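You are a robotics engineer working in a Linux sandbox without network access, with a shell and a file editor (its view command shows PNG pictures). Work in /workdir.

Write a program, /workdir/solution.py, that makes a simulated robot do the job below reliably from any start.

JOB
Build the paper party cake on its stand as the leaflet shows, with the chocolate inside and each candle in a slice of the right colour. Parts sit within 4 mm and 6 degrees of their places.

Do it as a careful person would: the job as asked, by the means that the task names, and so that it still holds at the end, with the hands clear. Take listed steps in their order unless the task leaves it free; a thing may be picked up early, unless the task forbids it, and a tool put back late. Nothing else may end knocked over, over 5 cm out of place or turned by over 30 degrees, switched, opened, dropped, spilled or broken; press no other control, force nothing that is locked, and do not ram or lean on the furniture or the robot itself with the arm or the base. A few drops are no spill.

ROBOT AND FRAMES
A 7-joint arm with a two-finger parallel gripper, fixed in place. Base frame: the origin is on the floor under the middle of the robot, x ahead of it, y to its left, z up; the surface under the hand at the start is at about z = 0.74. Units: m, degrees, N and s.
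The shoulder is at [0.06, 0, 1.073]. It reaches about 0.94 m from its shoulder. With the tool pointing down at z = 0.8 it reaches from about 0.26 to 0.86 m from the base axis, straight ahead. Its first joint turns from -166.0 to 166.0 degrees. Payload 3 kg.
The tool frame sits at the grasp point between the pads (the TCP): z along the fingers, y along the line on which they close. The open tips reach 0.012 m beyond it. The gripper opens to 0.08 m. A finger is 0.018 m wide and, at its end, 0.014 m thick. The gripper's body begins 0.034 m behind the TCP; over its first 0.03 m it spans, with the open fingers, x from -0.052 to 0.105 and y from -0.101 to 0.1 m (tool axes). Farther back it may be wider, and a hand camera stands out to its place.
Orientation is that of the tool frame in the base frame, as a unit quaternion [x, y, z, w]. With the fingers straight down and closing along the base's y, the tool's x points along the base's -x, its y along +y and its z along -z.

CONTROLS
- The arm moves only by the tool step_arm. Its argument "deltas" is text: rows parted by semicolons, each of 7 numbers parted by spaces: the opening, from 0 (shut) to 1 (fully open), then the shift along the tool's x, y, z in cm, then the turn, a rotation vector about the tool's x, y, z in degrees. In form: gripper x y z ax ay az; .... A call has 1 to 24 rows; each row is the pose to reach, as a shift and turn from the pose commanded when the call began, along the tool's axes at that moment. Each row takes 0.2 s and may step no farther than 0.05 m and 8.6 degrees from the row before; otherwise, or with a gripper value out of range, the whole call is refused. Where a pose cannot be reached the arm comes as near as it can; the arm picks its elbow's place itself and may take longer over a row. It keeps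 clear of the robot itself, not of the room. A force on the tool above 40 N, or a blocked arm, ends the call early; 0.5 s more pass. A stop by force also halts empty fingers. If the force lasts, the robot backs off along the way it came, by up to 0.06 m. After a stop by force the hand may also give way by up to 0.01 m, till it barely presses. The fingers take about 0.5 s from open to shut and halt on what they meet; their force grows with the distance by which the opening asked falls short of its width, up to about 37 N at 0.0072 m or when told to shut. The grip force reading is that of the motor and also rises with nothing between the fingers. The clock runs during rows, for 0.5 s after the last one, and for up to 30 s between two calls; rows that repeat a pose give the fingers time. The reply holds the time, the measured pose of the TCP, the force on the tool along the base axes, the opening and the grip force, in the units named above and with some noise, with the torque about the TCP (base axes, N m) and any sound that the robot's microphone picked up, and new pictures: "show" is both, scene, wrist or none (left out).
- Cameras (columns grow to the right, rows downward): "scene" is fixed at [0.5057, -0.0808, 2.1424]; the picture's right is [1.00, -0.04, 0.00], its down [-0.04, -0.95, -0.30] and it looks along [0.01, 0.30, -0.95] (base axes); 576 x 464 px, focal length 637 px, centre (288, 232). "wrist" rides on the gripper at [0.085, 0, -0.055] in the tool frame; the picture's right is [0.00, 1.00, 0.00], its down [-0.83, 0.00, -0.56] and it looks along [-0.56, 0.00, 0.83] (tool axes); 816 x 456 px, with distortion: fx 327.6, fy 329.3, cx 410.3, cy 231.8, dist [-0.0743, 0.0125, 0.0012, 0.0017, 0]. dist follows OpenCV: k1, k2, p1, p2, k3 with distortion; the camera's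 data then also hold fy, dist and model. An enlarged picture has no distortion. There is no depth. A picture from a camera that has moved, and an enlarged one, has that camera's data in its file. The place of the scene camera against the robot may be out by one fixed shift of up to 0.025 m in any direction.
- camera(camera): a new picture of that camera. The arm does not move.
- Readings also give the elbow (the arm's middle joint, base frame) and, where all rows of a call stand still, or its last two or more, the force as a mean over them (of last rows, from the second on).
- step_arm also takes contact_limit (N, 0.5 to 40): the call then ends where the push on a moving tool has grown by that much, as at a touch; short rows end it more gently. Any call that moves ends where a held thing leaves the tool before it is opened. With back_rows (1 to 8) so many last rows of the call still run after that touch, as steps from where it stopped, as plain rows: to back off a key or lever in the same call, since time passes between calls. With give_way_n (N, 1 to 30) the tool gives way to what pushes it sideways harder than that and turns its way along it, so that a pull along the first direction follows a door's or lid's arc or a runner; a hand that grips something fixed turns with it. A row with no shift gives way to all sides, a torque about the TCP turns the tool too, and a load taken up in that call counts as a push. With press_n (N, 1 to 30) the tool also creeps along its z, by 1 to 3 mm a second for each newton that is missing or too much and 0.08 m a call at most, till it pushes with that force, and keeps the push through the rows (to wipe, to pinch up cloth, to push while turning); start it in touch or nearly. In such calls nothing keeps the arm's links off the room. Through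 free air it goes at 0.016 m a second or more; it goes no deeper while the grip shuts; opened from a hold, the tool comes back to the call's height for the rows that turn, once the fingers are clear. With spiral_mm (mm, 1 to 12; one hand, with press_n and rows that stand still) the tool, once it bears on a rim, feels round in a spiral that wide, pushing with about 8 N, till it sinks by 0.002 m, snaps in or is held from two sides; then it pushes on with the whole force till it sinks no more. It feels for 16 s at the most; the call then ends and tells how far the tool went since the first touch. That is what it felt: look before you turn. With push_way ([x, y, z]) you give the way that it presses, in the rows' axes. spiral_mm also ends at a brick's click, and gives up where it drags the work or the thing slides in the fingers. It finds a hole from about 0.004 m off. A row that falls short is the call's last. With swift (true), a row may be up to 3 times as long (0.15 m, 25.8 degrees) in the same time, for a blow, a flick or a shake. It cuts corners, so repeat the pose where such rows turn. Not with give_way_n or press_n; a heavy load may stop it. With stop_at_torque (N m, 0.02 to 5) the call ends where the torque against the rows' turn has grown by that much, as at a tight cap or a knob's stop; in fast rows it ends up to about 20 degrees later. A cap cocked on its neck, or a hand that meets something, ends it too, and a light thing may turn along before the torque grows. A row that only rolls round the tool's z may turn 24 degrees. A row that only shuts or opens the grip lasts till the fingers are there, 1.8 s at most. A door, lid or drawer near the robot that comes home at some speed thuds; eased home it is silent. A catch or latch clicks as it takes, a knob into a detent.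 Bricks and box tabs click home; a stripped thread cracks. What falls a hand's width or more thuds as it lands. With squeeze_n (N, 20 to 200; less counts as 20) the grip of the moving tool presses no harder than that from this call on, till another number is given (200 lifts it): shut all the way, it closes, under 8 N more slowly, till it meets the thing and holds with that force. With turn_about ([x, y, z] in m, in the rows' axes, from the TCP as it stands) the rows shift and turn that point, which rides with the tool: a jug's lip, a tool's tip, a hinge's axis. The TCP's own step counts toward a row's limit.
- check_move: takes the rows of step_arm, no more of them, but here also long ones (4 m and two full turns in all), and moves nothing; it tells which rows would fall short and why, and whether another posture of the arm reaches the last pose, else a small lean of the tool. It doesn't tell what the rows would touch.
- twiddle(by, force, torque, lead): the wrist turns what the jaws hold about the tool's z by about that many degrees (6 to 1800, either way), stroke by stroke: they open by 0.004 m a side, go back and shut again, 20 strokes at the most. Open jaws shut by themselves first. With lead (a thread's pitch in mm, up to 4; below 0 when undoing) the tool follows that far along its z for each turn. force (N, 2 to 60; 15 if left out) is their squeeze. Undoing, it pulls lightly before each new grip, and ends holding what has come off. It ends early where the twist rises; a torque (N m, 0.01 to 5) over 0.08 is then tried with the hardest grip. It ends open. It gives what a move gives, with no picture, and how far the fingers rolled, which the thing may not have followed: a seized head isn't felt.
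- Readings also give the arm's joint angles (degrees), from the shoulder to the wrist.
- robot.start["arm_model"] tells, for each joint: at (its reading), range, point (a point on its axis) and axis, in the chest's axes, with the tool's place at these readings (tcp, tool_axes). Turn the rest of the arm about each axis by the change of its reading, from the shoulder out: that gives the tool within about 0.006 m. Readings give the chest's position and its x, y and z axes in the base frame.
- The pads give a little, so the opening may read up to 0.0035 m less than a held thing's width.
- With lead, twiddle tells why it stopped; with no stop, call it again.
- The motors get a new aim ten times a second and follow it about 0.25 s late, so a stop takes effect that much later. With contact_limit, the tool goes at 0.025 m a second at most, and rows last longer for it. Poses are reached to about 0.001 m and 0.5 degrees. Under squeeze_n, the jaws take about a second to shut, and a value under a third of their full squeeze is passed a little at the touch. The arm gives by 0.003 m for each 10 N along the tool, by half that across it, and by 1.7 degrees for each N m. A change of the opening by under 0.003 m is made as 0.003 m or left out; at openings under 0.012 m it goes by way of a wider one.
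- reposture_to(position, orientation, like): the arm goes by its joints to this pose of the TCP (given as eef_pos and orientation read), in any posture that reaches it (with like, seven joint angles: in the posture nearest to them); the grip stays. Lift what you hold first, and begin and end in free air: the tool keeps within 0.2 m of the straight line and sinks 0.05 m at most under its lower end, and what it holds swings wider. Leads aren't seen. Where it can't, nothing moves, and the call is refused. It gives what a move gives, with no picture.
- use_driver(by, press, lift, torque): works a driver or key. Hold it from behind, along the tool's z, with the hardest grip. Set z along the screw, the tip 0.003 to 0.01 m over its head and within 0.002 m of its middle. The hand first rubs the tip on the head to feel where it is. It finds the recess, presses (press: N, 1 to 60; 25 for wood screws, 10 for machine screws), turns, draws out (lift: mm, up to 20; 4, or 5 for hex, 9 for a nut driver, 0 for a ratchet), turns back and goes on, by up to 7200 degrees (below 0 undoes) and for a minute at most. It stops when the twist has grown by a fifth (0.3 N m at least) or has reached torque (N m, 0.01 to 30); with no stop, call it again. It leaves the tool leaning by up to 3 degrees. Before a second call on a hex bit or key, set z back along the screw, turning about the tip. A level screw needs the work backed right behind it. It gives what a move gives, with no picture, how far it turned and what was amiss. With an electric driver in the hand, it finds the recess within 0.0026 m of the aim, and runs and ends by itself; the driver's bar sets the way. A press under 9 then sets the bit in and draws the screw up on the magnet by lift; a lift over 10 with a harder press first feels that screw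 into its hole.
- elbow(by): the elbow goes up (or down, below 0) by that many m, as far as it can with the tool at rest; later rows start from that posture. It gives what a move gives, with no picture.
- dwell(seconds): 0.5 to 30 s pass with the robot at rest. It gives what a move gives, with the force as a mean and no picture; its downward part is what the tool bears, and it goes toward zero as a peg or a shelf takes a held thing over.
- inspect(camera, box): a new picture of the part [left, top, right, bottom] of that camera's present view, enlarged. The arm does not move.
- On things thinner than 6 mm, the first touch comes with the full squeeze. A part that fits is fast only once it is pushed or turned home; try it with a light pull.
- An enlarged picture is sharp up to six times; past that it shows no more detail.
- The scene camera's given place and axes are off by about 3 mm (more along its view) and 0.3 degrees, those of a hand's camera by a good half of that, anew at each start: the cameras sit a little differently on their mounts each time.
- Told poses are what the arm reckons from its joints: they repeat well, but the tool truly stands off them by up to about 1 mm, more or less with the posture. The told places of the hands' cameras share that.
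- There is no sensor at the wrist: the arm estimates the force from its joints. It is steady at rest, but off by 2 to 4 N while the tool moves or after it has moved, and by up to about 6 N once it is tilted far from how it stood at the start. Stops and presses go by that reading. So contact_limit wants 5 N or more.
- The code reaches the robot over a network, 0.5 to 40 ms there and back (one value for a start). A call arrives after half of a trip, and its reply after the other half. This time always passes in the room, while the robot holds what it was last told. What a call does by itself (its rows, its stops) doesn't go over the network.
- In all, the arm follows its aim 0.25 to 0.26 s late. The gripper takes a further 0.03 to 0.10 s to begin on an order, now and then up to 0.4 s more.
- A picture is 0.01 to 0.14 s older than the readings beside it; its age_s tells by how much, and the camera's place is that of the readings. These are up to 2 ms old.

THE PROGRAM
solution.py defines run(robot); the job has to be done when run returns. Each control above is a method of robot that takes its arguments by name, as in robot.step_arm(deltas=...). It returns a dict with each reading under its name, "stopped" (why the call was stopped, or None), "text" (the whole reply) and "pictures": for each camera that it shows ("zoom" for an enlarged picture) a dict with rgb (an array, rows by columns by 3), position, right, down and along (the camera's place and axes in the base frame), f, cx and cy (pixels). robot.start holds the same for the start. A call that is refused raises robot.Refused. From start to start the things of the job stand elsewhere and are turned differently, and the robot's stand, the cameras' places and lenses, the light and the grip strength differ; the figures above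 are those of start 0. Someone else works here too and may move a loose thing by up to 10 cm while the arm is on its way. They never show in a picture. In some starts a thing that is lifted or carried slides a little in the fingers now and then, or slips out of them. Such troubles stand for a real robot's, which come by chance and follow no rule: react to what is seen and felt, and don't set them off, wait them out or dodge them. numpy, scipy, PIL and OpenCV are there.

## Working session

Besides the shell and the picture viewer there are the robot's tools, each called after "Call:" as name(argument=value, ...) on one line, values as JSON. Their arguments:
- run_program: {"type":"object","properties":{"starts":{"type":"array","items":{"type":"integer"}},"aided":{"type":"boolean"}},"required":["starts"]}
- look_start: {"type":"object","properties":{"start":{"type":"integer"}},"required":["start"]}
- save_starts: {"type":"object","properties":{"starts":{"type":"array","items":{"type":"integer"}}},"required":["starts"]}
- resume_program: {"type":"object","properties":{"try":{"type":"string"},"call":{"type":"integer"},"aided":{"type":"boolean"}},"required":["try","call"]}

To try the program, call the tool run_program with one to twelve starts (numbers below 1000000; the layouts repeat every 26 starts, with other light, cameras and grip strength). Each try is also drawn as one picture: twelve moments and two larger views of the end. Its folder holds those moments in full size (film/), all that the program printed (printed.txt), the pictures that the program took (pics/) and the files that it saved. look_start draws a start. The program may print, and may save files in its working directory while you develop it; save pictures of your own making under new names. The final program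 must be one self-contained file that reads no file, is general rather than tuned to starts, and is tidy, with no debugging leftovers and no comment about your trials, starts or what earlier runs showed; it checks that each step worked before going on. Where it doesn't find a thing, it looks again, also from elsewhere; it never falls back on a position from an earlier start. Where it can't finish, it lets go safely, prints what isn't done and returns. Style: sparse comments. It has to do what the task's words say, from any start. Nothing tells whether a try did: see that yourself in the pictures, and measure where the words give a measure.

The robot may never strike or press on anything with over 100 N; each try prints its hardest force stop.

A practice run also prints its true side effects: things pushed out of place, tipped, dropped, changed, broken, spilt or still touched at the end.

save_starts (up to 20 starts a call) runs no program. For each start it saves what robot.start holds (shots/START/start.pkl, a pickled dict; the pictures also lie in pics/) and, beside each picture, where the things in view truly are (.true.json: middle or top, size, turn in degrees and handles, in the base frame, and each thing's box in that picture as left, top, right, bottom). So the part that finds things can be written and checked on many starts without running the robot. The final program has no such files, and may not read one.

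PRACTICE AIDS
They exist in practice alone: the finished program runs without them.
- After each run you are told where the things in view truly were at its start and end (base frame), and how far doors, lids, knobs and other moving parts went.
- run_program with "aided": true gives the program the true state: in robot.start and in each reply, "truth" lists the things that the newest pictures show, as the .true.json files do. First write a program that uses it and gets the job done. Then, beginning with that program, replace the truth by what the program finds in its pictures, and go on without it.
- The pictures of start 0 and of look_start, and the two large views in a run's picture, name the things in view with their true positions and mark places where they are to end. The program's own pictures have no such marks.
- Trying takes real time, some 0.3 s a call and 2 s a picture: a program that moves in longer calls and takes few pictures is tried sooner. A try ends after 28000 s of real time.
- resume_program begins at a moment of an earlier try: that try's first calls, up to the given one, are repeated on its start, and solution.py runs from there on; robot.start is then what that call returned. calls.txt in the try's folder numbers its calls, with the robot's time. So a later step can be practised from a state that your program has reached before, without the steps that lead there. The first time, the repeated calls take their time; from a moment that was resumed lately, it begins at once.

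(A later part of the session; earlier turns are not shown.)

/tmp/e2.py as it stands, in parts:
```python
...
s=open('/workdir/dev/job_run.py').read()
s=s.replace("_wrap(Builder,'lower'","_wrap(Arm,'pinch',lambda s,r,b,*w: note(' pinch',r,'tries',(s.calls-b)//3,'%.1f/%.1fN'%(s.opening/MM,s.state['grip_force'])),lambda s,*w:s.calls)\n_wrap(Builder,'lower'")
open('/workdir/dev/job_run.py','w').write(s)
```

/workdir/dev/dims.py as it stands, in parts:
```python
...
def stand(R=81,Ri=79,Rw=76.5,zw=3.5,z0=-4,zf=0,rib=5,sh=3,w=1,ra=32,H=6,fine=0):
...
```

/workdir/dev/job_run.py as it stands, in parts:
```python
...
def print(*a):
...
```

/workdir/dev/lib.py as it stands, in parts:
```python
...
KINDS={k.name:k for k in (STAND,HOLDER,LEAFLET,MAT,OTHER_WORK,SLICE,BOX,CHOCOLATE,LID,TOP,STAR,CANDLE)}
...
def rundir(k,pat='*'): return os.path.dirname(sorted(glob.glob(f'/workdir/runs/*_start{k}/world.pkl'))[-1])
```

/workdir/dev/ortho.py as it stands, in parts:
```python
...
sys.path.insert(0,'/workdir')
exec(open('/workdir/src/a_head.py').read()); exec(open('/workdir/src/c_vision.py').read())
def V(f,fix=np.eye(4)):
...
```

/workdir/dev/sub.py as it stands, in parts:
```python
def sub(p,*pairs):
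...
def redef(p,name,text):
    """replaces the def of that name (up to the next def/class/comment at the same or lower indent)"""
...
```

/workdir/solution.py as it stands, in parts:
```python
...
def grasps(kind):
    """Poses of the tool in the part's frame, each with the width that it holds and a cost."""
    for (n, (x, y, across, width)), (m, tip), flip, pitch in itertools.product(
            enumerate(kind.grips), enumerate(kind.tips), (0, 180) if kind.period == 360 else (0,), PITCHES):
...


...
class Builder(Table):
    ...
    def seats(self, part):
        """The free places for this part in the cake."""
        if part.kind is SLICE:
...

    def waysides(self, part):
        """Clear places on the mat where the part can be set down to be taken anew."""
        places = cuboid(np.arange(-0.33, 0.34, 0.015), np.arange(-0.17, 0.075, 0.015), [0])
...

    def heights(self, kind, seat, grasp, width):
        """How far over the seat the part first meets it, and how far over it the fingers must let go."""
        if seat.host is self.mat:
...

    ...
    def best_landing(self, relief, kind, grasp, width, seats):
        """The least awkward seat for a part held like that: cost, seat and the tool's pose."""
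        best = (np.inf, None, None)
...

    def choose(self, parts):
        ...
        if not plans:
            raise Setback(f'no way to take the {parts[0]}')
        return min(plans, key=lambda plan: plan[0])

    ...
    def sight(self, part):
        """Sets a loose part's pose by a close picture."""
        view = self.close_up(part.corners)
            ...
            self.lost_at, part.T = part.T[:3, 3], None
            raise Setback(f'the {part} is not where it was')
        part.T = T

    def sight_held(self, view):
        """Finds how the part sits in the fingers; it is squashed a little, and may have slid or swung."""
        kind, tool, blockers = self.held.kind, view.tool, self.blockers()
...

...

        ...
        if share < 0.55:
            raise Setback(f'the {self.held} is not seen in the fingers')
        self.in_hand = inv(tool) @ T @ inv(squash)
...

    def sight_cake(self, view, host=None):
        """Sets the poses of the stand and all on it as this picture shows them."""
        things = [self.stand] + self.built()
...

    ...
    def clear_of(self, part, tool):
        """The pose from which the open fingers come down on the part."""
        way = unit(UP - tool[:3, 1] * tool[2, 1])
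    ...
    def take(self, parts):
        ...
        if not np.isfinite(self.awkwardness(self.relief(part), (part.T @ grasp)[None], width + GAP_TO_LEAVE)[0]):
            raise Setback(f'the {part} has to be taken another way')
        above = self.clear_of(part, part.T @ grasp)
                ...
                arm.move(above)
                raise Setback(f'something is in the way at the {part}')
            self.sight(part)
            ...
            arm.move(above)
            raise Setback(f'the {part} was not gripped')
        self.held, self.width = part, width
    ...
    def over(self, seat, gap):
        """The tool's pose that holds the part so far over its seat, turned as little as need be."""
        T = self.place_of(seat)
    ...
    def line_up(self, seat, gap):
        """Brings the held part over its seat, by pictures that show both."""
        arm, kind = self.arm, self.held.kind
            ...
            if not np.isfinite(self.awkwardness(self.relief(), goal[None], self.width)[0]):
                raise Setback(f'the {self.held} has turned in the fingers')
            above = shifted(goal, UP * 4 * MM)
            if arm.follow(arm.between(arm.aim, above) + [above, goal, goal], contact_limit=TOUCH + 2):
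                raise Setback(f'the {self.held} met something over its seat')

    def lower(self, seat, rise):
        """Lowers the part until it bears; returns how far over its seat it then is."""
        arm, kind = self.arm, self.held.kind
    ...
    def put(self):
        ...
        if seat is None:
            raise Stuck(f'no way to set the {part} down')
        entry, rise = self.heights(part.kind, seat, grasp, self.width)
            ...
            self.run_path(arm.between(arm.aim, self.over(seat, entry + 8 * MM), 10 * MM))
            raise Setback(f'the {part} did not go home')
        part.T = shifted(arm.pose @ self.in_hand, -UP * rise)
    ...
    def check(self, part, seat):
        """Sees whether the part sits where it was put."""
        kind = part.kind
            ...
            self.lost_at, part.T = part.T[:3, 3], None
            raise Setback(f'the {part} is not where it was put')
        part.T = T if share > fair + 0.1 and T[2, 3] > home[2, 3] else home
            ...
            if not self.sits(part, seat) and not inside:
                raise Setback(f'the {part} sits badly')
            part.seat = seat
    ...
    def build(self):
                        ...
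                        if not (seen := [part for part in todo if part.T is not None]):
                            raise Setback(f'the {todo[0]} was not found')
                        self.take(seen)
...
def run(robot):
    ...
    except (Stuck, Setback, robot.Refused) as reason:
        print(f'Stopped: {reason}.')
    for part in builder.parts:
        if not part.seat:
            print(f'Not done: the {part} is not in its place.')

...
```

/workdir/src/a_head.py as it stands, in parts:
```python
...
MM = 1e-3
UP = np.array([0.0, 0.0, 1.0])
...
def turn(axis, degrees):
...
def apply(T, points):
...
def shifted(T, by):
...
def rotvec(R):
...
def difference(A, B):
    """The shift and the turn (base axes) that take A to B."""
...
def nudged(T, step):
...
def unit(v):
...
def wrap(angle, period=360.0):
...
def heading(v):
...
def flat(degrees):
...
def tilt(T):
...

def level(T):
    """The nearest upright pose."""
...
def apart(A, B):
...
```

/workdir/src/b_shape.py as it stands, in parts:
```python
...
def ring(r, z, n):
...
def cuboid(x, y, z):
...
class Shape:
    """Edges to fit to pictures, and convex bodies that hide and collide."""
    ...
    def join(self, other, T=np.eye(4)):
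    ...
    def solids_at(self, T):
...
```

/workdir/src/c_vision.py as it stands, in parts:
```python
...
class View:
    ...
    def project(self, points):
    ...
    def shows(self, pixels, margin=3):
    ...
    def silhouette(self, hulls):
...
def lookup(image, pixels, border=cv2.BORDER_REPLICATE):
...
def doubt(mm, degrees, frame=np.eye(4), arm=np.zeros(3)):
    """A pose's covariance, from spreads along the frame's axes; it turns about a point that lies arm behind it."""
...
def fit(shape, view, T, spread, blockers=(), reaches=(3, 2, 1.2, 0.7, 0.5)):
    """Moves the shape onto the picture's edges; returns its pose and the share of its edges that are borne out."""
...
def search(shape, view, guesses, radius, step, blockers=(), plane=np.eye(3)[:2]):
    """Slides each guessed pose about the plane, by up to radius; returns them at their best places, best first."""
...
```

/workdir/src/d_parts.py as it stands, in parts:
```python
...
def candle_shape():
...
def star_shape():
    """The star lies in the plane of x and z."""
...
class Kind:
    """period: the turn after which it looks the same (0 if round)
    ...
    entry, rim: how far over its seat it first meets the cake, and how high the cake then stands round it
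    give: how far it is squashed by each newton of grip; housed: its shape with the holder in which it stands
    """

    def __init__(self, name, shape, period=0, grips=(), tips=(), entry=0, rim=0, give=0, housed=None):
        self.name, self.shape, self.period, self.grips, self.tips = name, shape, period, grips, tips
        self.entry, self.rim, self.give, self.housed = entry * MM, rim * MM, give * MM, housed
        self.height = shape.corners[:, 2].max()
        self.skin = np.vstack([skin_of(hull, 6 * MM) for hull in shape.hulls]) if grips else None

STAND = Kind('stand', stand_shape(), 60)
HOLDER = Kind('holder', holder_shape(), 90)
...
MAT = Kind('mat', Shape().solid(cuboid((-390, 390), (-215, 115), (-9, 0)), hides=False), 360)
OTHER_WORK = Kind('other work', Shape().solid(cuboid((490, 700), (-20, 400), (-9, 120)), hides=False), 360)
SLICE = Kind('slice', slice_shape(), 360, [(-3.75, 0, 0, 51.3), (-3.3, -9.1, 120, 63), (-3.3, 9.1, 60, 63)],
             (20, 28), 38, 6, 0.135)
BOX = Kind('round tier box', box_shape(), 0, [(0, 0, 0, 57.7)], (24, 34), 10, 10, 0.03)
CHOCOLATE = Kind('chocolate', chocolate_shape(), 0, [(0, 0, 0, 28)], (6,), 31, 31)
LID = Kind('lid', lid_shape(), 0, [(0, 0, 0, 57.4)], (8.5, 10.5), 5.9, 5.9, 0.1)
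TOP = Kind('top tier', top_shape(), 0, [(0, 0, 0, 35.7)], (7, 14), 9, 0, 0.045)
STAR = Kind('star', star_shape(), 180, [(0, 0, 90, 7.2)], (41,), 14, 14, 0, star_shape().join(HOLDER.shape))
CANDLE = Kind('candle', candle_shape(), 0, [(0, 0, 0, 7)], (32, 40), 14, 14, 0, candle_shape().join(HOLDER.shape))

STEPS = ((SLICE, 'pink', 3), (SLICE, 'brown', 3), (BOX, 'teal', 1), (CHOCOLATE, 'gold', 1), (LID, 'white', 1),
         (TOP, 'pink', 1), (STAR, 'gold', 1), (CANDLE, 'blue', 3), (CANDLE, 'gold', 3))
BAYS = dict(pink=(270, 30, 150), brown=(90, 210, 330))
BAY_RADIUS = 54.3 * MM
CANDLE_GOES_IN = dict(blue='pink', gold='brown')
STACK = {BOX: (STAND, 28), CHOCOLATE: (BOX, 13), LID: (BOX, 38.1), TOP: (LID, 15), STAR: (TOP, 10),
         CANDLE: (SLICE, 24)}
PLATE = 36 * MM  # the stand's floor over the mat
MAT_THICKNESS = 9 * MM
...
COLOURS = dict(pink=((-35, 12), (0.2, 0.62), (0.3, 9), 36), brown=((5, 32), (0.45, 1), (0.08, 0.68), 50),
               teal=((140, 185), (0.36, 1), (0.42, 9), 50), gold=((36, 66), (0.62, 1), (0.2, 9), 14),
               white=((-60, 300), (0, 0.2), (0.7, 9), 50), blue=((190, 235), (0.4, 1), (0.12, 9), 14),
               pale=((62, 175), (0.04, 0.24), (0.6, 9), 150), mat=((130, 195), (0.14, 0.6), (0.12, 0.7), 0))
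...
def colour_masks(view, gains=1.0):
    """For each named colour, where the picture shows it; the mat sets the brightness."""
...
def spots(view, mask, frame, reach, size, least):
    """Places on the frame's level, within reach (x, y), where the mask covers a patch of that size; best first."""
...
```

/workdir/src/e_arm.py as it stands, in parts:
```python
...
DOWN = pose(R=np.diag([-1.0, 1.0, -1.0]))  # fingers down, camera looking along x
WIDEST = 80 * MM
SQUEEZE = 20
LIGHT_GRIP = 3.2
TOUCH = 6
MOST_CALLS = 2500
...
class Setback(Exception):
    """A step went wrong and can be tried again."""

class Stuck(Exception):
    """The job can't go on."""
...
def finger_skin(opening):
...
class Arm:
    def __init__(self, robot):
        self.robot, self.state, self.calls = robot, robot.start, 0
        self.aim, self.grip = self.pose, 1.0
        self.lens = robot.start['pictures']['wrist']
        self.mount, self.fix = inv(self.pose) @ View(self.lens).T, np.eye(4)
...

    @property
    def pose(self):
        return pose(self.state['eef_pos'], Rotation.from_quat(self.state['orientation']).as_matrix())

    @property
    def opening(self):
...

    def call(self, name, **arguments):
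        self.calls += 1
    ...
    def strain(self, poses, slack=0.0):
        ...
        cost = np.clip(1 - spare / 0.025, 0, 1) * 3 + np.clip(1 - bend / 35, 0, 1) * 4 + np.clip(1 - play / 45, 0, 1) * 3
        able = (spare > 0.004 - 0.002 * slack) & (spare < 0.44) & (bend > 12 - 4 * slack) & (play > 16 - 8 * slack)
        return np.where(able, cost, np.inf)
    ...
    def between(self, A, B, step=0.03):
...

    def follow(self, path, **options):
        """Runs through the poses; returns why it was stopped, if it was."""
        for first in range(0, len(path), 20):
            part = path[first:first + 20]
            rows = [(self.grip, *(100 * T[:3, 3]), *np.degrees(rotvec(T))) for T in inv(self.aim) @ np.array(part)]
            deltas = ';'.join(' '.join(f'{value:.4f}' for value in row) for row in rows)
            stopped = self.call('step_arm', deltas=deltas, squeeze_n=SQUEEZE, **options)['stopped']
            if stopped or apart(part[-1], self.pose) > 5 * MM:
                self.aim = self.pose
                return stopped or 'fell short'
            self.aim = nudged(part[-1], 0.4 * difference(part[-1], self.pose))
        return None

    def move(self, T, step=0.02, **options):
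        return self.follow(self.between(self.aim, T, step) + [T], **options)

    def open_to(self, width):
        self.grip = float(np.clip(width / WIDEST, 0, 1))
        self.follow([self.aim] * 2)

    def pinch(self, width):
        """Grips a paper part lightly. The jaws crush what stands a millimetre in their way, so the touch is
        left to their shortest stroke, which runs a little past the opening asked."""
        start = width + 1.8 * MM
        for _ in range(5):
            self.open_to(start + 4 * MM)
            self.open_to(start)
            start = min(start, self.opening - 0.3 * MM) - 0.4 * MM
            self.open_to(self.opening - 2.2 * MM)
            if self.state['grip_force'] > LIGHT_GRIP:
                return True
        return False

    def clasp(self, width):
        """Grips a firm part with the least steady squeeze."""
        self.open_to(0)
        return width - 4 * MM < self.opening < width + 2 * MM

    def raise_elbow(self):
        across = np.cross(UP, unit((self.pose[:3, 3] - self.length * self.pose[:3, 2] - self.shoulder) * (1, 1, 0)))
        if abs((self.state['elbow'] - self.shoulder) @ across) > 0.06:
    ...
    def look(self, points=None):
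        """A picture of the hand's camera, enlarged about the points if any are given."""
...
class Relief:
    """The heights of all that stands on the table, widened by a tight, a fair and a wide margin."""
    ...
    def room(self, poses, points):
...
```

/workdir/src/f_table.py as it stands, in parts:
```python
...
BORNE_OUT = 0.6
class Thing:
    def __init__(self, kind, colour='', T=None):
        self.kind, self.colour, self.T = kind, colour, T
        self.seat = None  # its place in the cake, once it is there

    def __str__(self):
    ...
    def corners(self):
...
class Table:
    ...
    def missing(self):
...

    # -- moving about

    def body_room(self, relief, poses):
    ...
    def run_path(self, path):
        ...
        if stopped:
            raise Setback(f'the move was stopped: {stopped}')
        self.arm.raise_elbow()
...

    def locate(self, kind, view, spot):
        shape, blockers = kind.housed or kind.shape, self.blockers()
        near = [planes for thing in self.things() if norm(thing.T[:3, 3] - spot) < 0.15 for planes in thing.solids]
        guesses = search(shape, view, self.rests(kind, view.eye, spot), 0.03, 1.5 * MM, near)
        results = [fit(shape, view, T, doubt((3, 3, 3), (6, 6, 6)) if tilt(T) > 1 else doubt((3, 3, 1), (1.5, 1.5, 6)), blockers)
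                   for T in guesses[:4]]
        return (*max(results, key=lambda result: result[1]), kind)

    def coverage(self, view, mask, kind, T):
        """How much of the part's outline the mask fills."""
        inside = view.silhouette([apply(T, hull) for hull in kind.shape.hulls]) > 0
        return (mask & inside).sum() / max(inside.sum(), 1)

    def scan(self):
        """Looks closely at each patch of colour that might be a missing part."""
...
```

Call:
run_program(starts=[21])

```text
start 21: the program ran to its end; ended at 79 s after 37 calls; force stops 0; side effects: none; picture: runs/027_start21/film.png
truly, at the start (base frame, m): cake slice box middle [0.403, 0.611, 0.768], turned -151.0 degrees; paper candle middle [0.728, 0.41, 0.782], turned -45.0 degrees; cake slice box middle [0.486, 0.785, 0.763], turned 22.0 degrees; paper candle middle [0.76, 0.378, 0.782], turned -45.0 degrees; cake slice box middle [0.269, 0.621, 0.768], turned -25.0 degrees; paper candle middle [0.721, 0.339, 0.782], turned -45.0 degrees; cake slice box middle [0.499, 0.315, 0.768], turned -39.0 degrees; paper candle middle [0.792, 0.346, 0.782], turned -45.0 degrees; cake slice box middle [0.42, 0.409, 0.768], turned -162.0 degrees; paper candle middle [0.689, 0.371, 0.782], turned -45.0 degrees; cake slice box middle [0.459, 0.685, 0.768], turned -45.0 degrees; paper candle middle [0.753, 0.308, 0.782], turned -45.0 degrees; round tier box middle [0.57, 0.233, 0.771], turned -9.0 degrees; foil-wrapped chocolate middle [0.849, 0.29, 0.758], turned -45.0 degrees; round tier lid middle [0.67, 0.159, 0.761], turned 116.0 degrees; small top tier middle [0.905, 0.226, 0.758], turned -55.0 degrees
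truly, at the end (base frame, m): cake slice box middle [0.403, 0.611, 0.768], turned -151.0 degrees; paper candle middle [0.728, 0.41, 0.782], turned -45.0 degrees; cake slice box middle [0.486, 0.785, 0.763], turned 22.0 degrees; paper candle middle [0.76, 0.378, 0.782], turned -45.0 degrees; cake slice box middle [0.269, 0.621, 0.768], turned -25.0 degrees; paper candle middle [0.721, 0.339, 0.782], turned -45.0 degrees; paper candle middle [0.792, 0.346, 0.782], turned -45.0 degrees; cake slice box middle [0.42, 0.409, 0.768], turned -162.0 degrees; paper candle middle [0.689, 0.371, 0.782], turned -45.0 degrees; cake slice box middle [0.459, 0.685, 0.768], turned -45.0 degrees; paper candle middle [0.753, 0.308, 0.782], turned -45.0 degrees; round tier box middle [0.57, 0.233, 0.771], turned -9.0 degrees; foil-wrapped chocolate middle [0.849, 0.29, 0.758], turned -45.0 degrees; round tier lid middle [0.67, 0.159, 0.761], turned 116.0 degrees; small top tier middle [0.905, 0.226, 0.758], turned -55.0 degrees; star topper middle [0.803, 0.244, 0.783], turned -45.0 degrees
12: 0.8mm 0.2d q4=57 2.0s  | 6: 0.6mm 0.2d q4=73 1.3s  | 4: 0.8mm 0.3d q4=71 1.0s  | 2: 0.5mm 0.3d q4=36 12.6s  | 1: 0.7mm 0.1d q4=34 0.9s  | 0: 0.5mm 0.1d q4=25 1.0s  | -2: 2.5mm 0.4d q4=24 1.1s 
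12: 0.6mm 0.2d q4=54 1.8s  | 6: 0.3mm 0.2d q4=48 0.9s  | 4: 0.4mm 0.0d q4=46 1.0s  | 2: 0.8mm 0.3d q4=44 0.9s  | 1: 0.8mm 0.3d q4=41 0.9s  | 0: 0.5mm 0.3d q4=36 1.0s  | -2: 0.4mm 0.3d q4=31 1.1s 
12: 74.9mm 95.4d q4=83 0.7s fell short | 6: 89.6mm 93.6d q4=82 0.8s fell short | 4: 91.6mm 92.4d q4=81 0.7s fell short | 2: 93.6mm 91.1d q4=80 0.8s fell short | 1: 93.5mm 91.0d q4=80 0.7s fell short | 0: 93.7mm 90.4d q4=80 0.7s fell short | -2: 95.4mm 90.1d q4=80 0.8s fell short
```

```bash
cd /workdir; export OMP_NUM_THREADS=1; cat > /tmp/e3.py <<'EOF'
exec(open('/workdir/dev/sub.py').read())
# ---- arm
sub('e_arm.py',("LIGHT_GRIP = 3.2\n","LIGHTEST_GRIP, FIRMEST_GRIP = 2.4, 5.5\nPINCH_GIVE = 0.3 * MM  # of jaws and paper together, for each newton\n"),
 ("        self.aim, self.grip = self.pose, 1.0\n","        self.aim, self.grip, self.gripped = self.pose, 1.0, None\n"),
 ("        able = (spare > 0.004 - 0.002 * slack) &","        cost += 4 * (spare < 0.005)\n        able = (spare > 0.001 - 0.002 * slack) &"),
 ("    def call(self, name",'''    @property
    def holds(self):
        return self.gripped is not None and self.opening > self.gripped - 2.5 * MM and self.state['grip_force'] > 0.9

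    def call(self, name'''))
redef('e_arm.py','follow','''
    def follow(self, path, **options):
        """Runs through the poses; returns why it was stopped, if it was."""
        while path:
            part = path[:20]
            rows = [(self.grip, *(100 * T[:3, 3]), *np.degrees(rotvec(T))) for T in inv(self.aim) @ np.array(part)]
            deltas = ';'.join(' '.join(f'{value:.4f}' for value in row) for row in rows)
            stopped = self.call('step_arm', deltas=deltas, squeeze_n=SQUEEZE, **options)['stopped']
            short = stopped or apart(part[-1], self.pose) > 5 * MM
            self.aim = self.pose if short else nudged(part[-1], 0.4 * difference(part[-1], self.pose))
            if self.gripped is not None and not self.holds:
                raise Setback('the part slipped out of the fingers')
            if not short:
                path = path[20:]
            elif 'left the tool' in str(stopped):  # a light grip may be taken for a lost one
                k = max(int(np.argmin([norm(difference(self.aim, T) * (1, 1, 1, 0.2, 0.2, 0.2)) for T in part])), 1)
                path = self.between(self.aim, path[k]) + path[k + 1:] if k < len(path) else []
            else:
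                return stopped or 'fell short'
        return None
''')
redef('e_arm.py','open_to','''
    def open_to(self, width):
        self.grip, self.gripped = float(np.clip(width / WIDEST, 0, 1)), None
        self.follow([self.aim] * 2)
''')
redef('e_arm.py','pinch','''
    def pinch(self, width):
        """Grips a paper part lightly. The jaws crush what stands a millimetre in their way, so the touch is
        left to their shortest stroke, which runs a little past the opening asked."""
        least, more = width + 1.3 * MM, 0.5 * MM
        for _ in range(9):
            self.open_to(least + more + 4 * MM)
            self.open_to(least + more)
            start = self.opening
            if start < least:
                more += 0.3 * MM
                continue
            for stroke in (2.05 * MM, 2.4 * MM):
                if self.opening > start - 0.8 * MM and self.state['grip_force'] < 1:
                    self.open_to(start - stroke)
            if self.state['grip_force'] > LIGHTEST_GRIP:
                self.gripped = self.opening
                return
            least, more = start - (FIRMEST_GRIP - self.state['grip_force']) * PINCH_GIVE, 0.5 * MM
''')
redef('e_arm.py','clasp','''
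    def clasp(self, width):
        """Grips a firm part with the least steady squeeze."""
        self.open_to(0)
        if width - 4 * MM < self.opening < width + 2 * MM:
            self.gripped = self.opening
''')
# ---- kit
sub('d_parts.py',("(-3.75, 0, 0, 51.3)","(-3.75, 0, 0, 51.4)"),("120, 63), (-3.3, 9.1, 60, 63)","120, 63.3), (-3.3, 9.1, 60, 63.3)"),
 ("0, 57.7)]","0, 58)]"),("0, 57.4)]","0, 58)]"),("0, 35.7)]","0, 36)]"))
# ---- table
sub('f_table.py',("        self.seat = None  # its place in the cake, once it is there\n",
 "        self.shape = kind.shape  # as it is looked for\n        self.seat = None  # its place in the cake, once it is there\n"))
redef('f_table.py','rests','''
    def rests(self, kind, eye, spot, postures):
        """Poses in which a part may lie on that line of sight: on the mat, the table or the cake, or across the mat's edge."""
        frame = self.mat.T
        eye, spot = apply(inv(frame), [eye, spot])
        low, high = MAT.shape.corners.min(0)[:2], MAT.shape.corners.max(0)[:2]
        decks = {round(thing.corners[:, 2].max() - frame[2, 3], 3) for thing in self.parts if thing.seat and thing.kind is SLICE}
        poses = []
        for posture in postures:
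            middle = apply(posture, UP * 0.6 * kind.height)
            rise = middle[2] - apply(posture, kind.shape.corners)[:, 2].min()
            for deck in (0, PLATE, *sorted(decks)[:1]):
                place = (eye + (spot - eye) * (deck + rise - eye[2]) / (spot[2] - eye[2]))[:2]
                beyond = np.r_[place - high, low - place]
                if deck:
                    ways = [(np.eye(4), deck)] * int(norm(place) < 0.09)
                else:
                    ways = ([(np.eye(4), 0)] * int(beyond.max() < 0.02)
                            + [(np.eye(4), -MAT_THICKNESS)] * int(beyond.max() > -0.01)
                            + [(turn('z', 90 * k) @ turn('y', lean), -MAT_THICKNESS) for k in range(4)
                               for lean in (12, 24) if abs(beyond[k]) < 0.045 and not kind.housed])
                yaws = range(0, 360, 10) if kind is SLICE or tilt(posture) > 1 else [0]
                for (lean, ground), yaw in itertools.product(ways, yaws):
                    T = lean @ turn('z', yaw) @ posture
                    foot = place - T[:2, 2] * 0.6 * kind.height
                    poses.append(frame @ shifted(T, (*foot, ground - apply(T, kind.shape.corners)[:, 2].min())))
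        return poses
''')
redef('f_table.py','locate','''
    def locate(self, kind, view, spot):
        """The share borne out, pose and shape of the best fit there: standing, or else fallen."""
        blockers = self.blockers()
        near = [planes for thing in self.things() if norm(thing.T[:3, 3] - spot) < 0.15 for planes in thing.solids]
        best = (0.0, None, None)
        for shape, postures in ((kind.housed or kind.shape, [np.eye(4)]), (kind.shape, kind.falls)):
            if best[0] < 0.75 and (guesses := self.rests(kind, view.eye, spot, postures)):
                for T in search(shape, view, guesses, 0.03, 1.5 * MM, near)[:4]:
                    spread = doubt((3, 3, 3), (6, 6, 6)) if askew(T) else doubt((3, 3, 1), (1.5, 1.5, 6))
                    T, share = fit(shape, view, T, spread, blockers)
                    best = max(best, (share, T, shape), key=lambda result: result[0])
        return best
''')
redef('f_table.py','scan','''
    def unexplained(self, view, colour):
        """Where no known thing can account for that colour."""
        plain = [self.mat] + [self.stand] * (colour != 'white')
        plain += [part for part in self.parts if part.seat and part.kind.give and colour in ('blue', 'gold')]
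        known = view.silhouette([hull for thing in self.things(plain) for hull in thing.hulls])
        return cv2.dilate(known, np.ones((5, 5), np.uint8)) == 0

    def scan(self):
        """Looks closely at each patch of colour that might be a missing part."""
        wide = self.arm.look()
        masks = colour_masks(wide, self.gains)
        frame = self.mat.T @ pose((0, -0.02, 0.025))
        for colour in ('pink', 'brown', 'white', 'blue', 'gold', 'teal'):
            patches = masks[colour] & self.unexplained(wide, colour)
            for spot in spots(wide, patches, frame, (0.5, 0.28), COLOURS[colour][3], 0.12)[:10]:
                wanted = {part.kind: part for part in self.missing()[::-1] if part.colour == colour}
                pixel = wide.project(spot[None])
                if (not wanted or unit(spot - wide.eye)[2] > -0.62 or not wide.shows(pixel, 25)[0]
                        or not lookup(self.unexplained(wide, colour).astype(np.uint8), pixel[None])[0, 0]):
                    continue
                view = self.arm.look(spot + cuboid((-48, 48), (-48, 48), (-25, 35)) * MM)
                share, T, shape, kind = max(((*self.locate(kind, view, spot), kind) for kind, shade, _ in STEPS
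                                             if shade == colour), key=lambda result: result[0])
                if (kind in wanted and share > BORNE_OUT and self.coverage(wide, masks[colour], kind, T) > 0.12
                        and all(apart(part.T, T) > 0.015 for part in self.things() if part in self.parts)):
                    wanted[kind].T, wanted[kind].shape = T, shape
                    if shape is kind.housed and not self.holders_at(T):
                        self.fixtures.append(Thing(HOLDER, T=level(T)))
''')
sub('f_table.py',("    # -- moving about\n","""    def holders_at(self, T):
        return [thing for thing in self.fixtures if thing.kind is HOLDER and apart(thing.T, T) < 0.012]

    # -- moving about
"""))
sub('a_head.py',("def level(T):",'''def askew(T):
    """Whether none of its axes stands upright."""
    return np.abs(T[2, :3]).max() < np.cos(np.radians(4))


def level(T):'''))
sub('d_parts.py',("housed: its shape with the holder in which it stands\n","housed: its shape with the holder in which it stands\n    falls: the turns by which it may have fallen over\n"),
 ("give=0, housed=None):","give=0, housed=None, falls=()):"),
 ("        self.entry, self.rim, self.give, self.housed = entry * MM, rim * MM, give * MM, housed\n","        self.entry, self.rim, self.give, self.housed, self.falls = entry * MM, rim * MM, give * MM, housed, falls\n"),
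 ("STAND = Kind('stand'","ON_ITS_SIDE = [turn('x', 90)]\nSTAND = Kind('stand'"),
 ("10, 10, 0.03)","10, 10, 0.03, falls=ON_ITS_SIDE)"),("9, 0, 0.045)","9, 0, 0.045, falls=ON_ITS_SIDE)"),
 ("star_shape().join(HOLDER.shape))","star_shape().join(HOLDER.shape),\n            ON_ITS_SIDE)"),
 ("candle_shape().join(HOLDER.shape))","candle_shape().join(HOLDER.shape),\n              ON_ITS_SIDE)"))
EOF
python3 /tmp/e3.py
cat > src/g_job.py <<'EOF'
# ---------------------------------------------------------------- building

PITCHES = (0, 10, -10, 20, -20, 30, -30, 40, -40)
STEEP_PITCHES = (30, -30, 40, -40, 50, -50, 60, -60, 70, 80)
GAP_TO_TAKE, GAP_TO_LEAVE = 10 * MM, 6 * MM
SEATED = 1.3 * MM

# on the host, at an offset in its frame, turned by yaw against the stand or by any multiple of period more
Seat = namedtuple('Seat', 'host offset yaw period')


def grasp_at(x, y, z, across, pitch, back=0):
    return pose(np.array([x, y, z]) * MM) @ turn('z', across - 90) @ pose((back * MM, 0, 0)) @ DOWN @ turn('y', pitch)


def grasps(kind, stretched=False):
    """Poses of the tool in the part's frame, each with the width that it holds and a cost.
    Stretched ones lean far and hold with the very fingertips."""
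    for (n, (x, y, across, width)), (m, tip), flip, pitch in itertools.product(
            enumerate(kind.grips), enumerate(kind.tips), (0, 180) if kind.period == 360 else (0,),
            STEEP_PITCHES if stretched else PITCHES):
        cost = 3 * (n > 0) + 1.5 * m + (abs(pitch) / 20) ** 1.5 + (pitch < 0) * abs(pitch) / 20
        shifts = [(0, 0)]
        if stretched and kind.give:
            shifts += [(6, 0)] + [(13, 0), (13, 8), (13, -8)] * (kind is SLICE and n == 0)
        for back, skew in shifts:
            grasp = grasp_at(x, y, tip + np.abs(flat(pitch)[:2]) @ (12, 9), across + flip + skew, pitch, back * np.sign(pitch))
            yield grasp, width * MM, cost + back / 3 + abs(skew) / 4


def lying_grasps(kind):
    """Grasps of a lying stick with a corner of the fingertips, slanting so that it can be stood up."""
    for pitch in (45, -45, 55, -55, 65, -65):
        cos, sin, _ = flat(abs(pitch))
        z = (25 if kind is STAR else 36) + 12 * cos - 9 * sin
        yield grasp_at(0, 0, z, 0, pitch, (12 * sin + 9 * cos - 2.5) * np.sign(pitch)), 7 * MM, (pitch < 0) + abs(pitch) / 20


def spins(period):
    return np.array([turn('z', a) for a in range(0, 360, period or 6)])


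def tip_height(grasp, width):
    return apply(grasp, finger_skin(width))[:, 2].min()


class Builder(Table):
    lost_at = None

    def built(self):
        return [part for part in self.parts if part.seat]

    def place_of(self, seat):
        return pose(apply(level(seat.host.T), seat.offset), self.stand.T[:3, :3]) @ turn('z', seat.yaw)

    def seats(self, part):
        """The free places for this part in the cake."""
        kind = part.kind
        if kind is SLICE:
            seats = [Seat(self.stand, tuple(flat(bay) * BAY_RADIUS), bay, kind.period) for bay in BAYS[part.colour]]
        else:
            under, height = STACK[kind]
            seats = [Seat(host, (0, 0, height * MM), 0, kind.period) for host in [self.stand] + self.built()
                     if host.kind is under and (kind is not CANDLE or host.colour == CANDLE_GOES_IN[part.colour])]
        return [seat for seat in seats if seat not in [other.seat for other in self.parts]]

    def sockets(self, part):
        """Where a stick can stand for a while: the star in a slice until its turn has come, else in a free holder."""
        if not part.kind.housed:
            return []
        if not self.seats(part):
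            return [Seat(host, (0, 0, STACK[CANDLE][1] * MM), host.seat.yaw, 180) for host in self.built() if host.kind is SLICE]
        taken = [holder for other in self.things() if other in self.parts for holder in self.holders_at(other.T)]
        return [Seat(thing, (0, 0, 0), 0, 0) for thing in self.fixtures if thing.kind is HOLDER and thing not in taken]

    def waysides(self, part):
        """Clear places on the mat where the part can be set down to be taken anew."""
        places = cuboid(np.arange(-0.33, 0.34, 0.015), np.arange(-0.17, 0.075, 0.015), [0])
        poses = np.array([self.mat.T @ pose(place) for place in places])
        relief, size = self.relief(part), norm(part.kind.shape.corners[:, :2], axis=1).max()
        cost = 10 * np.abs(norm(poses[:, :2, 3], axis=1) - 0.55)
        for radius in np.arange(0, size + 0.065, 5 * MM):
            taken = relief.room(poses, ring(radius, MM, 48))[Relief.WIDE] < 0
            cost[taken] += np.inf if radius < size + 5 * MM else 1
        return [Seat(self.mat, tuple(places[k]), 0, 0) for k in np.argsort(cost)[:40:5] if np.isfinite(cost[k])]

    def heights(self, kind, seat, grasp, width):
        """How far over the seat the part first meets it, and how far over it the fingers must let go."""
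        if seat.host is self.mat:
            return 0.0, 0.0
        return kind.entry, max(kind.rim + 1.2 * MM - tip_height(grasp, width), 0.0)

    def hindrance(self, relief, poses, opening, point):
        """Awkwardness, and more where something stands between the camera and the point (in the tool's frame)."""
        blind = relief.room(poses, np.linspace(point, self.arm.mount[:3, 3], 25)[2:])[Relief.TIGHT] < 0
        return self.awkwardness(relief, poses, opening) + 5 * blind + np.abs(self.arm.posture(poses)[2]) / 300

    def best_landing(self, relief, kind, grasp, width, seats):
        """The least awkward seat for a part held like that: cost, seat and the tool's pose."""
        best = (np.inf, None, None)
        for seat in seats:
            rise = self.heights(kind, seat, grasp, width)[1]
            poses = shifted(self.place_of(seat), UP * rise) @ spins(seat.period) @ grasp
            cost = self.hindrance(relief, poses, width + GAP_TO_LEAVE, apply(inv(grasp), UP * (kind.rim + 3 * MM)))
            if cost.min() < best[0]:
                best = (cost.min(), seat, poses[cost.argmin()])
        return best

    def plans(self, part, stretched=False, without=None):
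        """The ways to take the part; one that serves for a seat costs less than one that needs a stop."""
        relief, kind = self.relief(part, without), part.kind
        lying = kind.housed and tilt(part.T) > 45
        seats = self.seats(part) or self.sockets(part)
        for grasp, width, cost in lying_grasps(kind) if lying else grasps(kind, stretched):
            turned = spins(kind.period) @ grasp
            cost += self.hindrance(relief, part.T @ turned, width + GAP_TO_TAKE, apply(inv(grasp), UP * kind.height / 2))
            if np.isfinite(cost.min()):
                landing = self.best_landing(relief, kind, grasp, width, seats)[0]
                yield cost.min() + min(landing, 30), part, turned[cost.argmin()], width

    def choose(self, parts):
        """The best grasp on any of the parts, or on the star where that stands in the way."""
        star = next(part for part in self.parts if part.kind is STAR)
        for stretched in (False, True):
            plans = [plan for part in parts for plan in self.plans(part, stretched)]
            if not plans and star.T is not None and not self.seats(star) and not star.seat and self.sockets(star):
                if any(next(self.plans(part, wide, star), None) for part in parts for wide in (False, True)):
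                    plans = list(self.plans(star))
            if plans:
                return min(plans, key=lambda plan: plan[0])
        raise Setback(f'no way to take the {parts[0]}')

    # -- looking closely

    def close_up(self, *point_sets, margin=8 * MM):
        points = np.vstack(point_sets)
        return self.arm.look(np.vstack([points + margin * axis for axis in np.vstack([np.eye(3), -np.eye(3)])]))

    def forget(self, part):
        self.lost_at, part.T, part.seat = part.T[:3, 3], None, None

    def sight(self, part):
        """Sets a loose part's pose by a close picture."""
        view = self.close_up(part.corners)
        blockers = self.blockers(part, *self.holders_at(part.T) * (part.shape is part.kind.housed))
        spread = doubt((2, 2, 1), (3, 3, 3) if askew(part.T) else (0.5, 0.5, 3))
        T, share = fit(part.shape, view, part.T, spread, blockers, reaches=(4, 3, 2, 1.2, 0.7, 0.5))
        if share < 0.5:
            self.forget(part)
            raise Setback(f'the {part} is not where it was')
        part.T = T

    def sight_held(self, view):
        """Finds how the part sits in the fingers; it is squashed a little, and may have slid or swung."""
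        kind, tool, blockers = self.held.kind, view.tool, self.blockers()
        give = 1 - kind.give * self.arm.state['grip_force'] / self.width
        squash = inv(self.in_hand) @ np.diag([1, give, 1, 1]) @ self.in_hand
        swing = 1 if kind is CHOCOLATE else 4

        def refine(T, reaches=(3, 2, 1.2, 0.7, 0.5)):
            spread = doubt((2, 1, 2), (1, swing, 2), tool, T[:3, 3] - tool[:3, 3])
            return fit(kind.shape, view, T, spread, blockers, reaches)

        expected = tool @ self.in_hand @ squash
        T, share = max(refine(expected, (0.7, 0.5, 0.5)), refine(expected), key=lambda result: result[1])
        if share < 0.8:
            guesses = [tool @ turn('y', a * swing) @ self.in_hand @ squash for a in range(-7, 8)]
            guesses = search(kind.shape, view, guesses, 16 * MM, 0.8 * MM, blockers, tool[:3, [0, 2]].T)
            T, share = max([(T, share + 0.04), *map(refine, guesses[:5])], key=lambda result: result[1])
        if share < 0.55:
            raise Setback(f'the {self.held} is not seen in the fingers')
        self.in_hand = inv(tool) @ T @ inv(squash)
        view.hand += kind.shape.solids_at(T)

    def sight_cake(self, view, host=None):
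        """Sets the poses of the stand and all on it as this picture shows them."""
        things = [self.stand] + self.built()
        whole = Shape()
        for thing in things:
            whole.join(thing.kind.shape, inv(self.stand.T) @ thing.T)
        T, share = fit(whole, view, self.stand.T, doubt((1.5, 1.5, 1), (0.1, 0.1, 0.5)), self.blockers(*things))
        if share > 0.4:
            change = level(T) @ inv(self.stand.T)
            for thing in things:
                thing.T = change @ thing.T
        if host not in (None, self.stand, self.mat):
            T, share = fit(host.kind.shape, view, host.T, doubt((0.7, 0.7, 0.3), (0.2, 0.2, 1.5)), self.blockers(host),
                           reaches=(1.5, 1, 0.7, 0.5))
            if share > 0.5:
                host.T = T

    # -- taking and setting down

    def clear_of(self, part, tool):
        """The pose from which the open fingers come down on the part."""
        way = unit(UP - tool[:3, 1] * tool[2, 1])
        rise = (part.corners @ way).max() - (apply(tool, finger_skin(WIDEST)) @ way).min() + 10 * MM
        return shifted(tool, way * rise)

    def take(self, parts):
        arm = self.arm
        _, part, grasp, width = self.choose(parts)
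        self.travel(self.clear_of(part, part.T @ grasp))
        arm.open_to(width + GAP_TO_TAKE)
        self.sight(part)
        if not np.isfinite(self.awkwardness(self.relief(part), (part.T @ grasp)[None], width + GAP_TO_LEAVE)[0]):
            raise Setback(f'the {part} has to be taken another way')
        above = self.clear_of(part, part.T @ grasp)
        try:
            arm.move(above)
            for _ in range(3):
                if arm.move(part.T @ grasp, contact_limit=TOUCH):
                    if apart(part.T @ grasp, arm.pose) > 2 * MM:
                        raise Obstacle(f'something is in the way at the {part}')
                    arm.move(shifted(arm.pose, UP * 1.2 * MM))
                    break
                self.sight(part)
                if apart(part.T @ grasp, arm.pose) < 1 * MM:
                    break
            self.in_hand = inv(arm.pose) @ part.T
            (arm.pinch if part.kind.give else arm.clasp)(width)
            if not arm.holds:
                raise Setback(f'the {part} was not gripped')
        except Setback:
            arm.open_to(width + GAP_TO_TAKE)
            arm.move(above)
            raise
        self.held, self.width, part.shape = part, width, part.kind.shape
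        self.run_path(arm.between(arm.aim, shifted(arm.aim, UP * 20 * MM), 5 * MM))

    def over(self, seat, gap):
        """The tool's pose that holds the part so far over its seat, turned as little as need be."""
        T = self.place_of(seat)
        yaw = heading(level(inv(T) @ self.arm.pose @ self.in_hand)[:2, 0])
        return shifted(T @ turn('z', yaw - wrap(yaw, seat.period) if seat.period else yaw), UP * gap) @ inv(self.in_hand)

    def line_up(self, seat, gap):
        """Brings the held part over its seat, by pictures that show both."""
        arm, kind = self.arm, self.held.kind
        for attempt in range(5):
            around = apply(self.place_of(seat), ring(45, kind.rim / MM, 8) * MM)
            view = self.close_up(apply(arm.pose @ self.in_hand, kind.shape.corners), around, margin=4 * MM)
            self.sight_held(view)
            self.sight_cake(view, seat.host)
            goal = self.over(seat, gap)
            miss = difference(arm.pose @ self.in_hand, goal @ self.in_hand)
            if attempt and np.hypot(*miss[:2]) < (0.4 + 0.1 * attempt) * MM and norm(miss[3:]) < np.radians(1):
                return
            if not np.isfinite(self.awkwardness(self.relief(), goal[None], self.width)[0]):
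                raise Setback(f'the {self.held} has turned in the fingers')
            above = shifted(goal, UP * 4 * MM)
            if arm.follow(arm.between(arm.aim, above) + [above, goal, goal], contact_limit=TOUCH + 2):
                raise Setback(f'the {self.held} met something over its seat')

    def lower(self, seat, rise):
        """Lowers the part until it bears; returns how far over its seat it then is."""
        arm, kind = self.arm, self.held.kind
        for push in (TOUCH, 10):
            arm.move(self.over(seat, rise or -(0.3 * push - 0.8) * MM), 5 * MM, contact_limit=push)
            view = self.close_up(apply(arm.pose @ self.in_hand, kind.shape.corners), margin=15 * MM)
            self.sight_held(view)
            self.sight_cake(view)
            miss = (arm.pose @ self.in_hand - self.place_of(seat))[:3, 3] - UP * rise
            if miss[2] < SEATED or norm(miss[:2]) > 1 * MM:
                break
        return miss[2]

    def put(self, *choices):
        """Sets the held part down at the first of these kinds of place that it can be brought to."""
        arm, part = self.arm, self.held
        grasp, relief = inv(self.in_hand), self.relief()
        for places in choices:
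            _, seat, tool = self.best_landing(relief, part.kind, grasp, self.width, places(part))
            if seat:
                break
        else:
            raise Setback(f'no way to set the {part} down')
        entry, rise = self.heights(part.kind, seat, grasp, self.width)
        self.travel(shifted(tool, UP * (entry - rise + 15 * MM)))
        self.line_up(seat, entry + (6 if part.kind.housed else 3) * MM)
        if self.lower(seat, rise) > SEATED:
            self.run_path(arm.between(arm.aim, self.over(seat, entry + 8 * MM), 10 * MM))
            raise Setback(f'the {part} did not go home')
        part.T = shifted(arm.pose @ self.in_hand, -UP * rise)
        self.let_go(part)
        self.check(part, seat)

    def let_go(self, part):
        self.held = None
        self.arm.open_to(self.width + GAP_TO_LEAVE)
        self.arm.move(self.clear_of(part, self.arm.aim), 10 * MM)

    def drop_off(self):
        """Lets go as low as can be over a clear place, where the part can't be set down by sight."""
        arm, part = self.arm, self.held
        load = np.vstack([finger_skin(self.width + GAP_TO_TAKE), apply(self.in_hand, part.kind.skin)])
        for seat, yaw in itertools.product(self.waysides(part), range(0, 360, 60)):
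            tool = self.place_of(seat) @ turn('z', yaw) @ DOWN
            tool = shifted(tool, UP * (self.mat.T[2, 3] - apply(tool, load)[:, 2].min() + 1 * MM))
            if np.isfinite(self.awkwardness(self.relief(), tool[None], self.width + GAP_TO_TAKE)[0]):
                self.travel(shifted(tool, UP * 30 * MM))
                arm.move(tool, contact_limit=TOUCH)
                part.T = arm.pose @ self.in_hand
                self.let_go(part)
                self.forget(part)
                return

    def check(self, part, seat):
        """Sees whether the part sits where it was put."""
        kind, final = part.kind, seat in self.seats(part)
        inside = kind is CHOCOLATE and final
        if inside:
            self.view_from_near(part.T[:3, 3], 0.18, 0, 85)
        view = self.close_up(part.corners, margin=15 * MM)
        self.sight_cake(view)
        blockers = self.blockers(part, *[seat.host] * inside)
        home = level(pose((*part.T[:2, 3], self.place_of(seat)[2, 3]), part.T[:3, :3]))
        home, fair = fit(kind.shape, view, home, doubt((2, 2, 0.15), (0.1, 0.1, 2)), blockers, reaches=(4, 3, 2, 1.2, 0.7, 0.5))
        T, share = fit(kind.shape, view, part.T, doubt((1.5, 1.5, 1.5), (3, 3, 2)), blockers)
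        if max(fair, share) < 0.5:
            self.forget(part)
            raise Setback(f'the {part} is not where it was put')
        part.T = T if share > fair + 0.1 and T[2, 3] > home[2, 3] else home
        if final:
            if not self.sits(part, seat) and not inside:
                raise Setback(f'the {part} sits badly')
            part.seat = seat

    def sits(self, part, seat):
        miss = inv(self.place_of(seat)) @ part.T
        yaw = wrap(heading(miss[:2, 0]), seat.period) if seat.period else 0
        return norm(miss[:3, 3]) < 3 * MM and np.hypot(tilt(miss), yaw) < 5

    # -- the whole job

    def recover(self, setback):
        """Looks for what was lost, and for all loose parts if something stood where nothing was expected."""
        arm = self.arm
        if self.held and not arm.holds:
            self.held.T = arm.pose @ self.in_hand
            self.held.T[2, 3] = self.mat.T[2, 3]
            self.forget(self.held)
            self.held = None
            arm.open_to(self.width + GAP_TO_LEAVE)
        if not self.held:
            for part in self.parts:
                if isinstance(setback, Obstacle) and not part.seat and part.shape is not part.kind.housed:
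                    part.T = None
            self.survey(self.lost_at)

    def do_step(self, parts):
        setback, in_a_row = None, 0
        for _ in range(8 + 4 * len(parts)):
            todo = [part for part in parts if not part.seat]
            if not todo:
                return
            try:
                if setback:
                    if self.held and self.arm.holds and in_a_row > 2:
                        self.drop_off()
                    self.recover(setback)
                if not self.held:
                    if not (seen := [part for part in todo if part.T is not None]):
                        raise Setback(f'the {todo[0]} was not found')
                    self.take(seen)
                self.put(self.seats, self.sockets, self.waysides)
                setback, in_a_row = None, 0
            except Setback as reason:
                print(f'Trying again: {reason}.')
                setback, in_a_row = reason, in_a_row + 1
                if in_a_row > 6:
                    break
        if not all(part.seat for part in parts):
            raise Stuck(str(setback or f'the {parts[0]} could not be placed'))

    def build(self):
        self.get_bearings()
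        for kind, colour, _ in STEPS:
            self.do_step([part for part in self.parts if (part.kind, part.colour) == (kind, colour)])
        self.view_from_near(self.stand.T[:3, 3] + UP * 0.06, 0.3, 0, 50)


def run(robot):
    builder = Builder(Arm(robot))
    try:
        builder.build()
    except (Stuck, Setback, robot.Refused) as reason:
        print(f'Stopped: {reason}.')
    for part in builder.parts:
        if not part.seat:
            print(f'Not done: the {part} is not in its place.')
EOF
python3 - <<'EOF'
exec(open('/workdir/dev/sub.py').read())
sub('e_arm.py',('class Stuck(Exception):','class Obstacle(Setback):\n    """The hand met something where nothing was expected."""\n\n\nclass Stuck(Exception):'))
sub('f_table.py',("raise Setback(f'the move was stopped: {stopped}')","raise Obstacle(f'the move was stopped ({stopped})')"))
EOF
cat > /tmp/plan.py <<'EOF'
exec(open('/workdir/dev/lib.py').read())
class R0:
    def __init__(s,st): s.start=st
def world(k):
    d=rundir(k); W=pickle.load(open(d+'/world.pkl','rb')); b=Builder(Arm(R0(start(k))))
    th=W['things']; n=len(b.parts)
    b.stand.T,b.mat.T,b.leaflet.T=[t[2] for t in th[:3]]
    b.fixtures+= [Thing(KINDS[a],c,T) for a,c,T in th[3:-n]]
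    for p,t in zip(b.parts,th[-n:]): p.T=t[2]
    return b
def simulate(b):
    out=[]
    for kind,colour,count in STEPS:
        for _ in range(count+4):
            todo=[p for p in b.parts if (p.kind,p.colour)==(kind,colour) and not p.seat]
            if not todo: break
            try:
                c,p,g,w=b.choose(todo); b.held=p; rel=b.relief()
                for n,places in enumerate((b.seats,b.sockets,b.waysides)):
                    c2,seat,tool=b.best_landing(rel,p.kind,g,w,places(p))
                    if seat: break
                b.held=None
                if c>7 or n: out.append(f"{p.kind.name[:2]}{c:.0f}/{c2:.0f}p{np.degrees(np.arcsin(g[2,0])):.0f}"+('s' if w>0.06 else '')+['','>sock','>mat'][n])
                p.T=tool@inv(g); p.T[2,3]=b.place_of(seat)[2,3]
                if n==0: p.seat=seat
            except Setback as e:
                out.append(kind.name[:2]+'NONE'); p=todo[0]; p.seat=b.seats(p)[0]; p.T=b.place_of(p.seat)
    return out
if __name__=='__main__':
  for k in map(int,sys.argv[1:]):
    t0=time.time(); print(k,*simulate(world(k)),'%.0fs'%(time.time()-t0),flush=True)
EOF
(python3 /tmp/plan.py 0 1 2 3 4 5 6 7 8 9 10 11 12 > /tmp/o1.txt 2>&1 &  python3 /tmp/plan.py 13 14 15 16 17 18 19 20 21 22 23 24 25 > /tmp/o2.txt 2>&1; wait); cat /tmp/o1.txt /tmp/o2.txt
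```

```text
0 5s
1 5s
2 5s
3 5s
4 sl11/3p-30s sl34/0p10s>mat 4s
5 st0/0p0>sock st0/0p0>sock st0/0p0>sock st0/0p0>sock st0/0p0>sock ca30/1p0>mat ca30/8p10>sock ca34/8p10>sock ca34/8p10>sock ca34/8p10>sock 6s
6 5s
7 5s
8 5s
9 5s
10 5s
11 sl7/5p20 st1/0p10>sock to9/0p40 5s
12 sl9/2p-30s 5s
13 4s
14 4s
15 sl36/0p-20s>mat ch11/0p20 5s
16 st1/0p10>sock 5s
17 5s
18 5s
19 st0/0p0>sock st0/0p0>sock st0/0p0>sock st0/0p0>sock st0/0p0>sock ca31/0p10>mat ca30/0p10>mat ca30/0p10>mat ca30/0p10>mat ca30/0p10>mat 6s
20 5s
21 slNONE st0/0p0>sock st0/0p0>sock st0/0p0>sock st0/0p0>sock st0/0p0>sock st0/0p0>sock st0/0p0>sock st0/0p0>sock st0/0p0>sock st0/0p0>sock st0/0p0>sock ca11/10p10 6s
22 sl36/0p-20s>mat 5s
23 sl13/5p20 5s
24 5s
25 chNONE 5s
```

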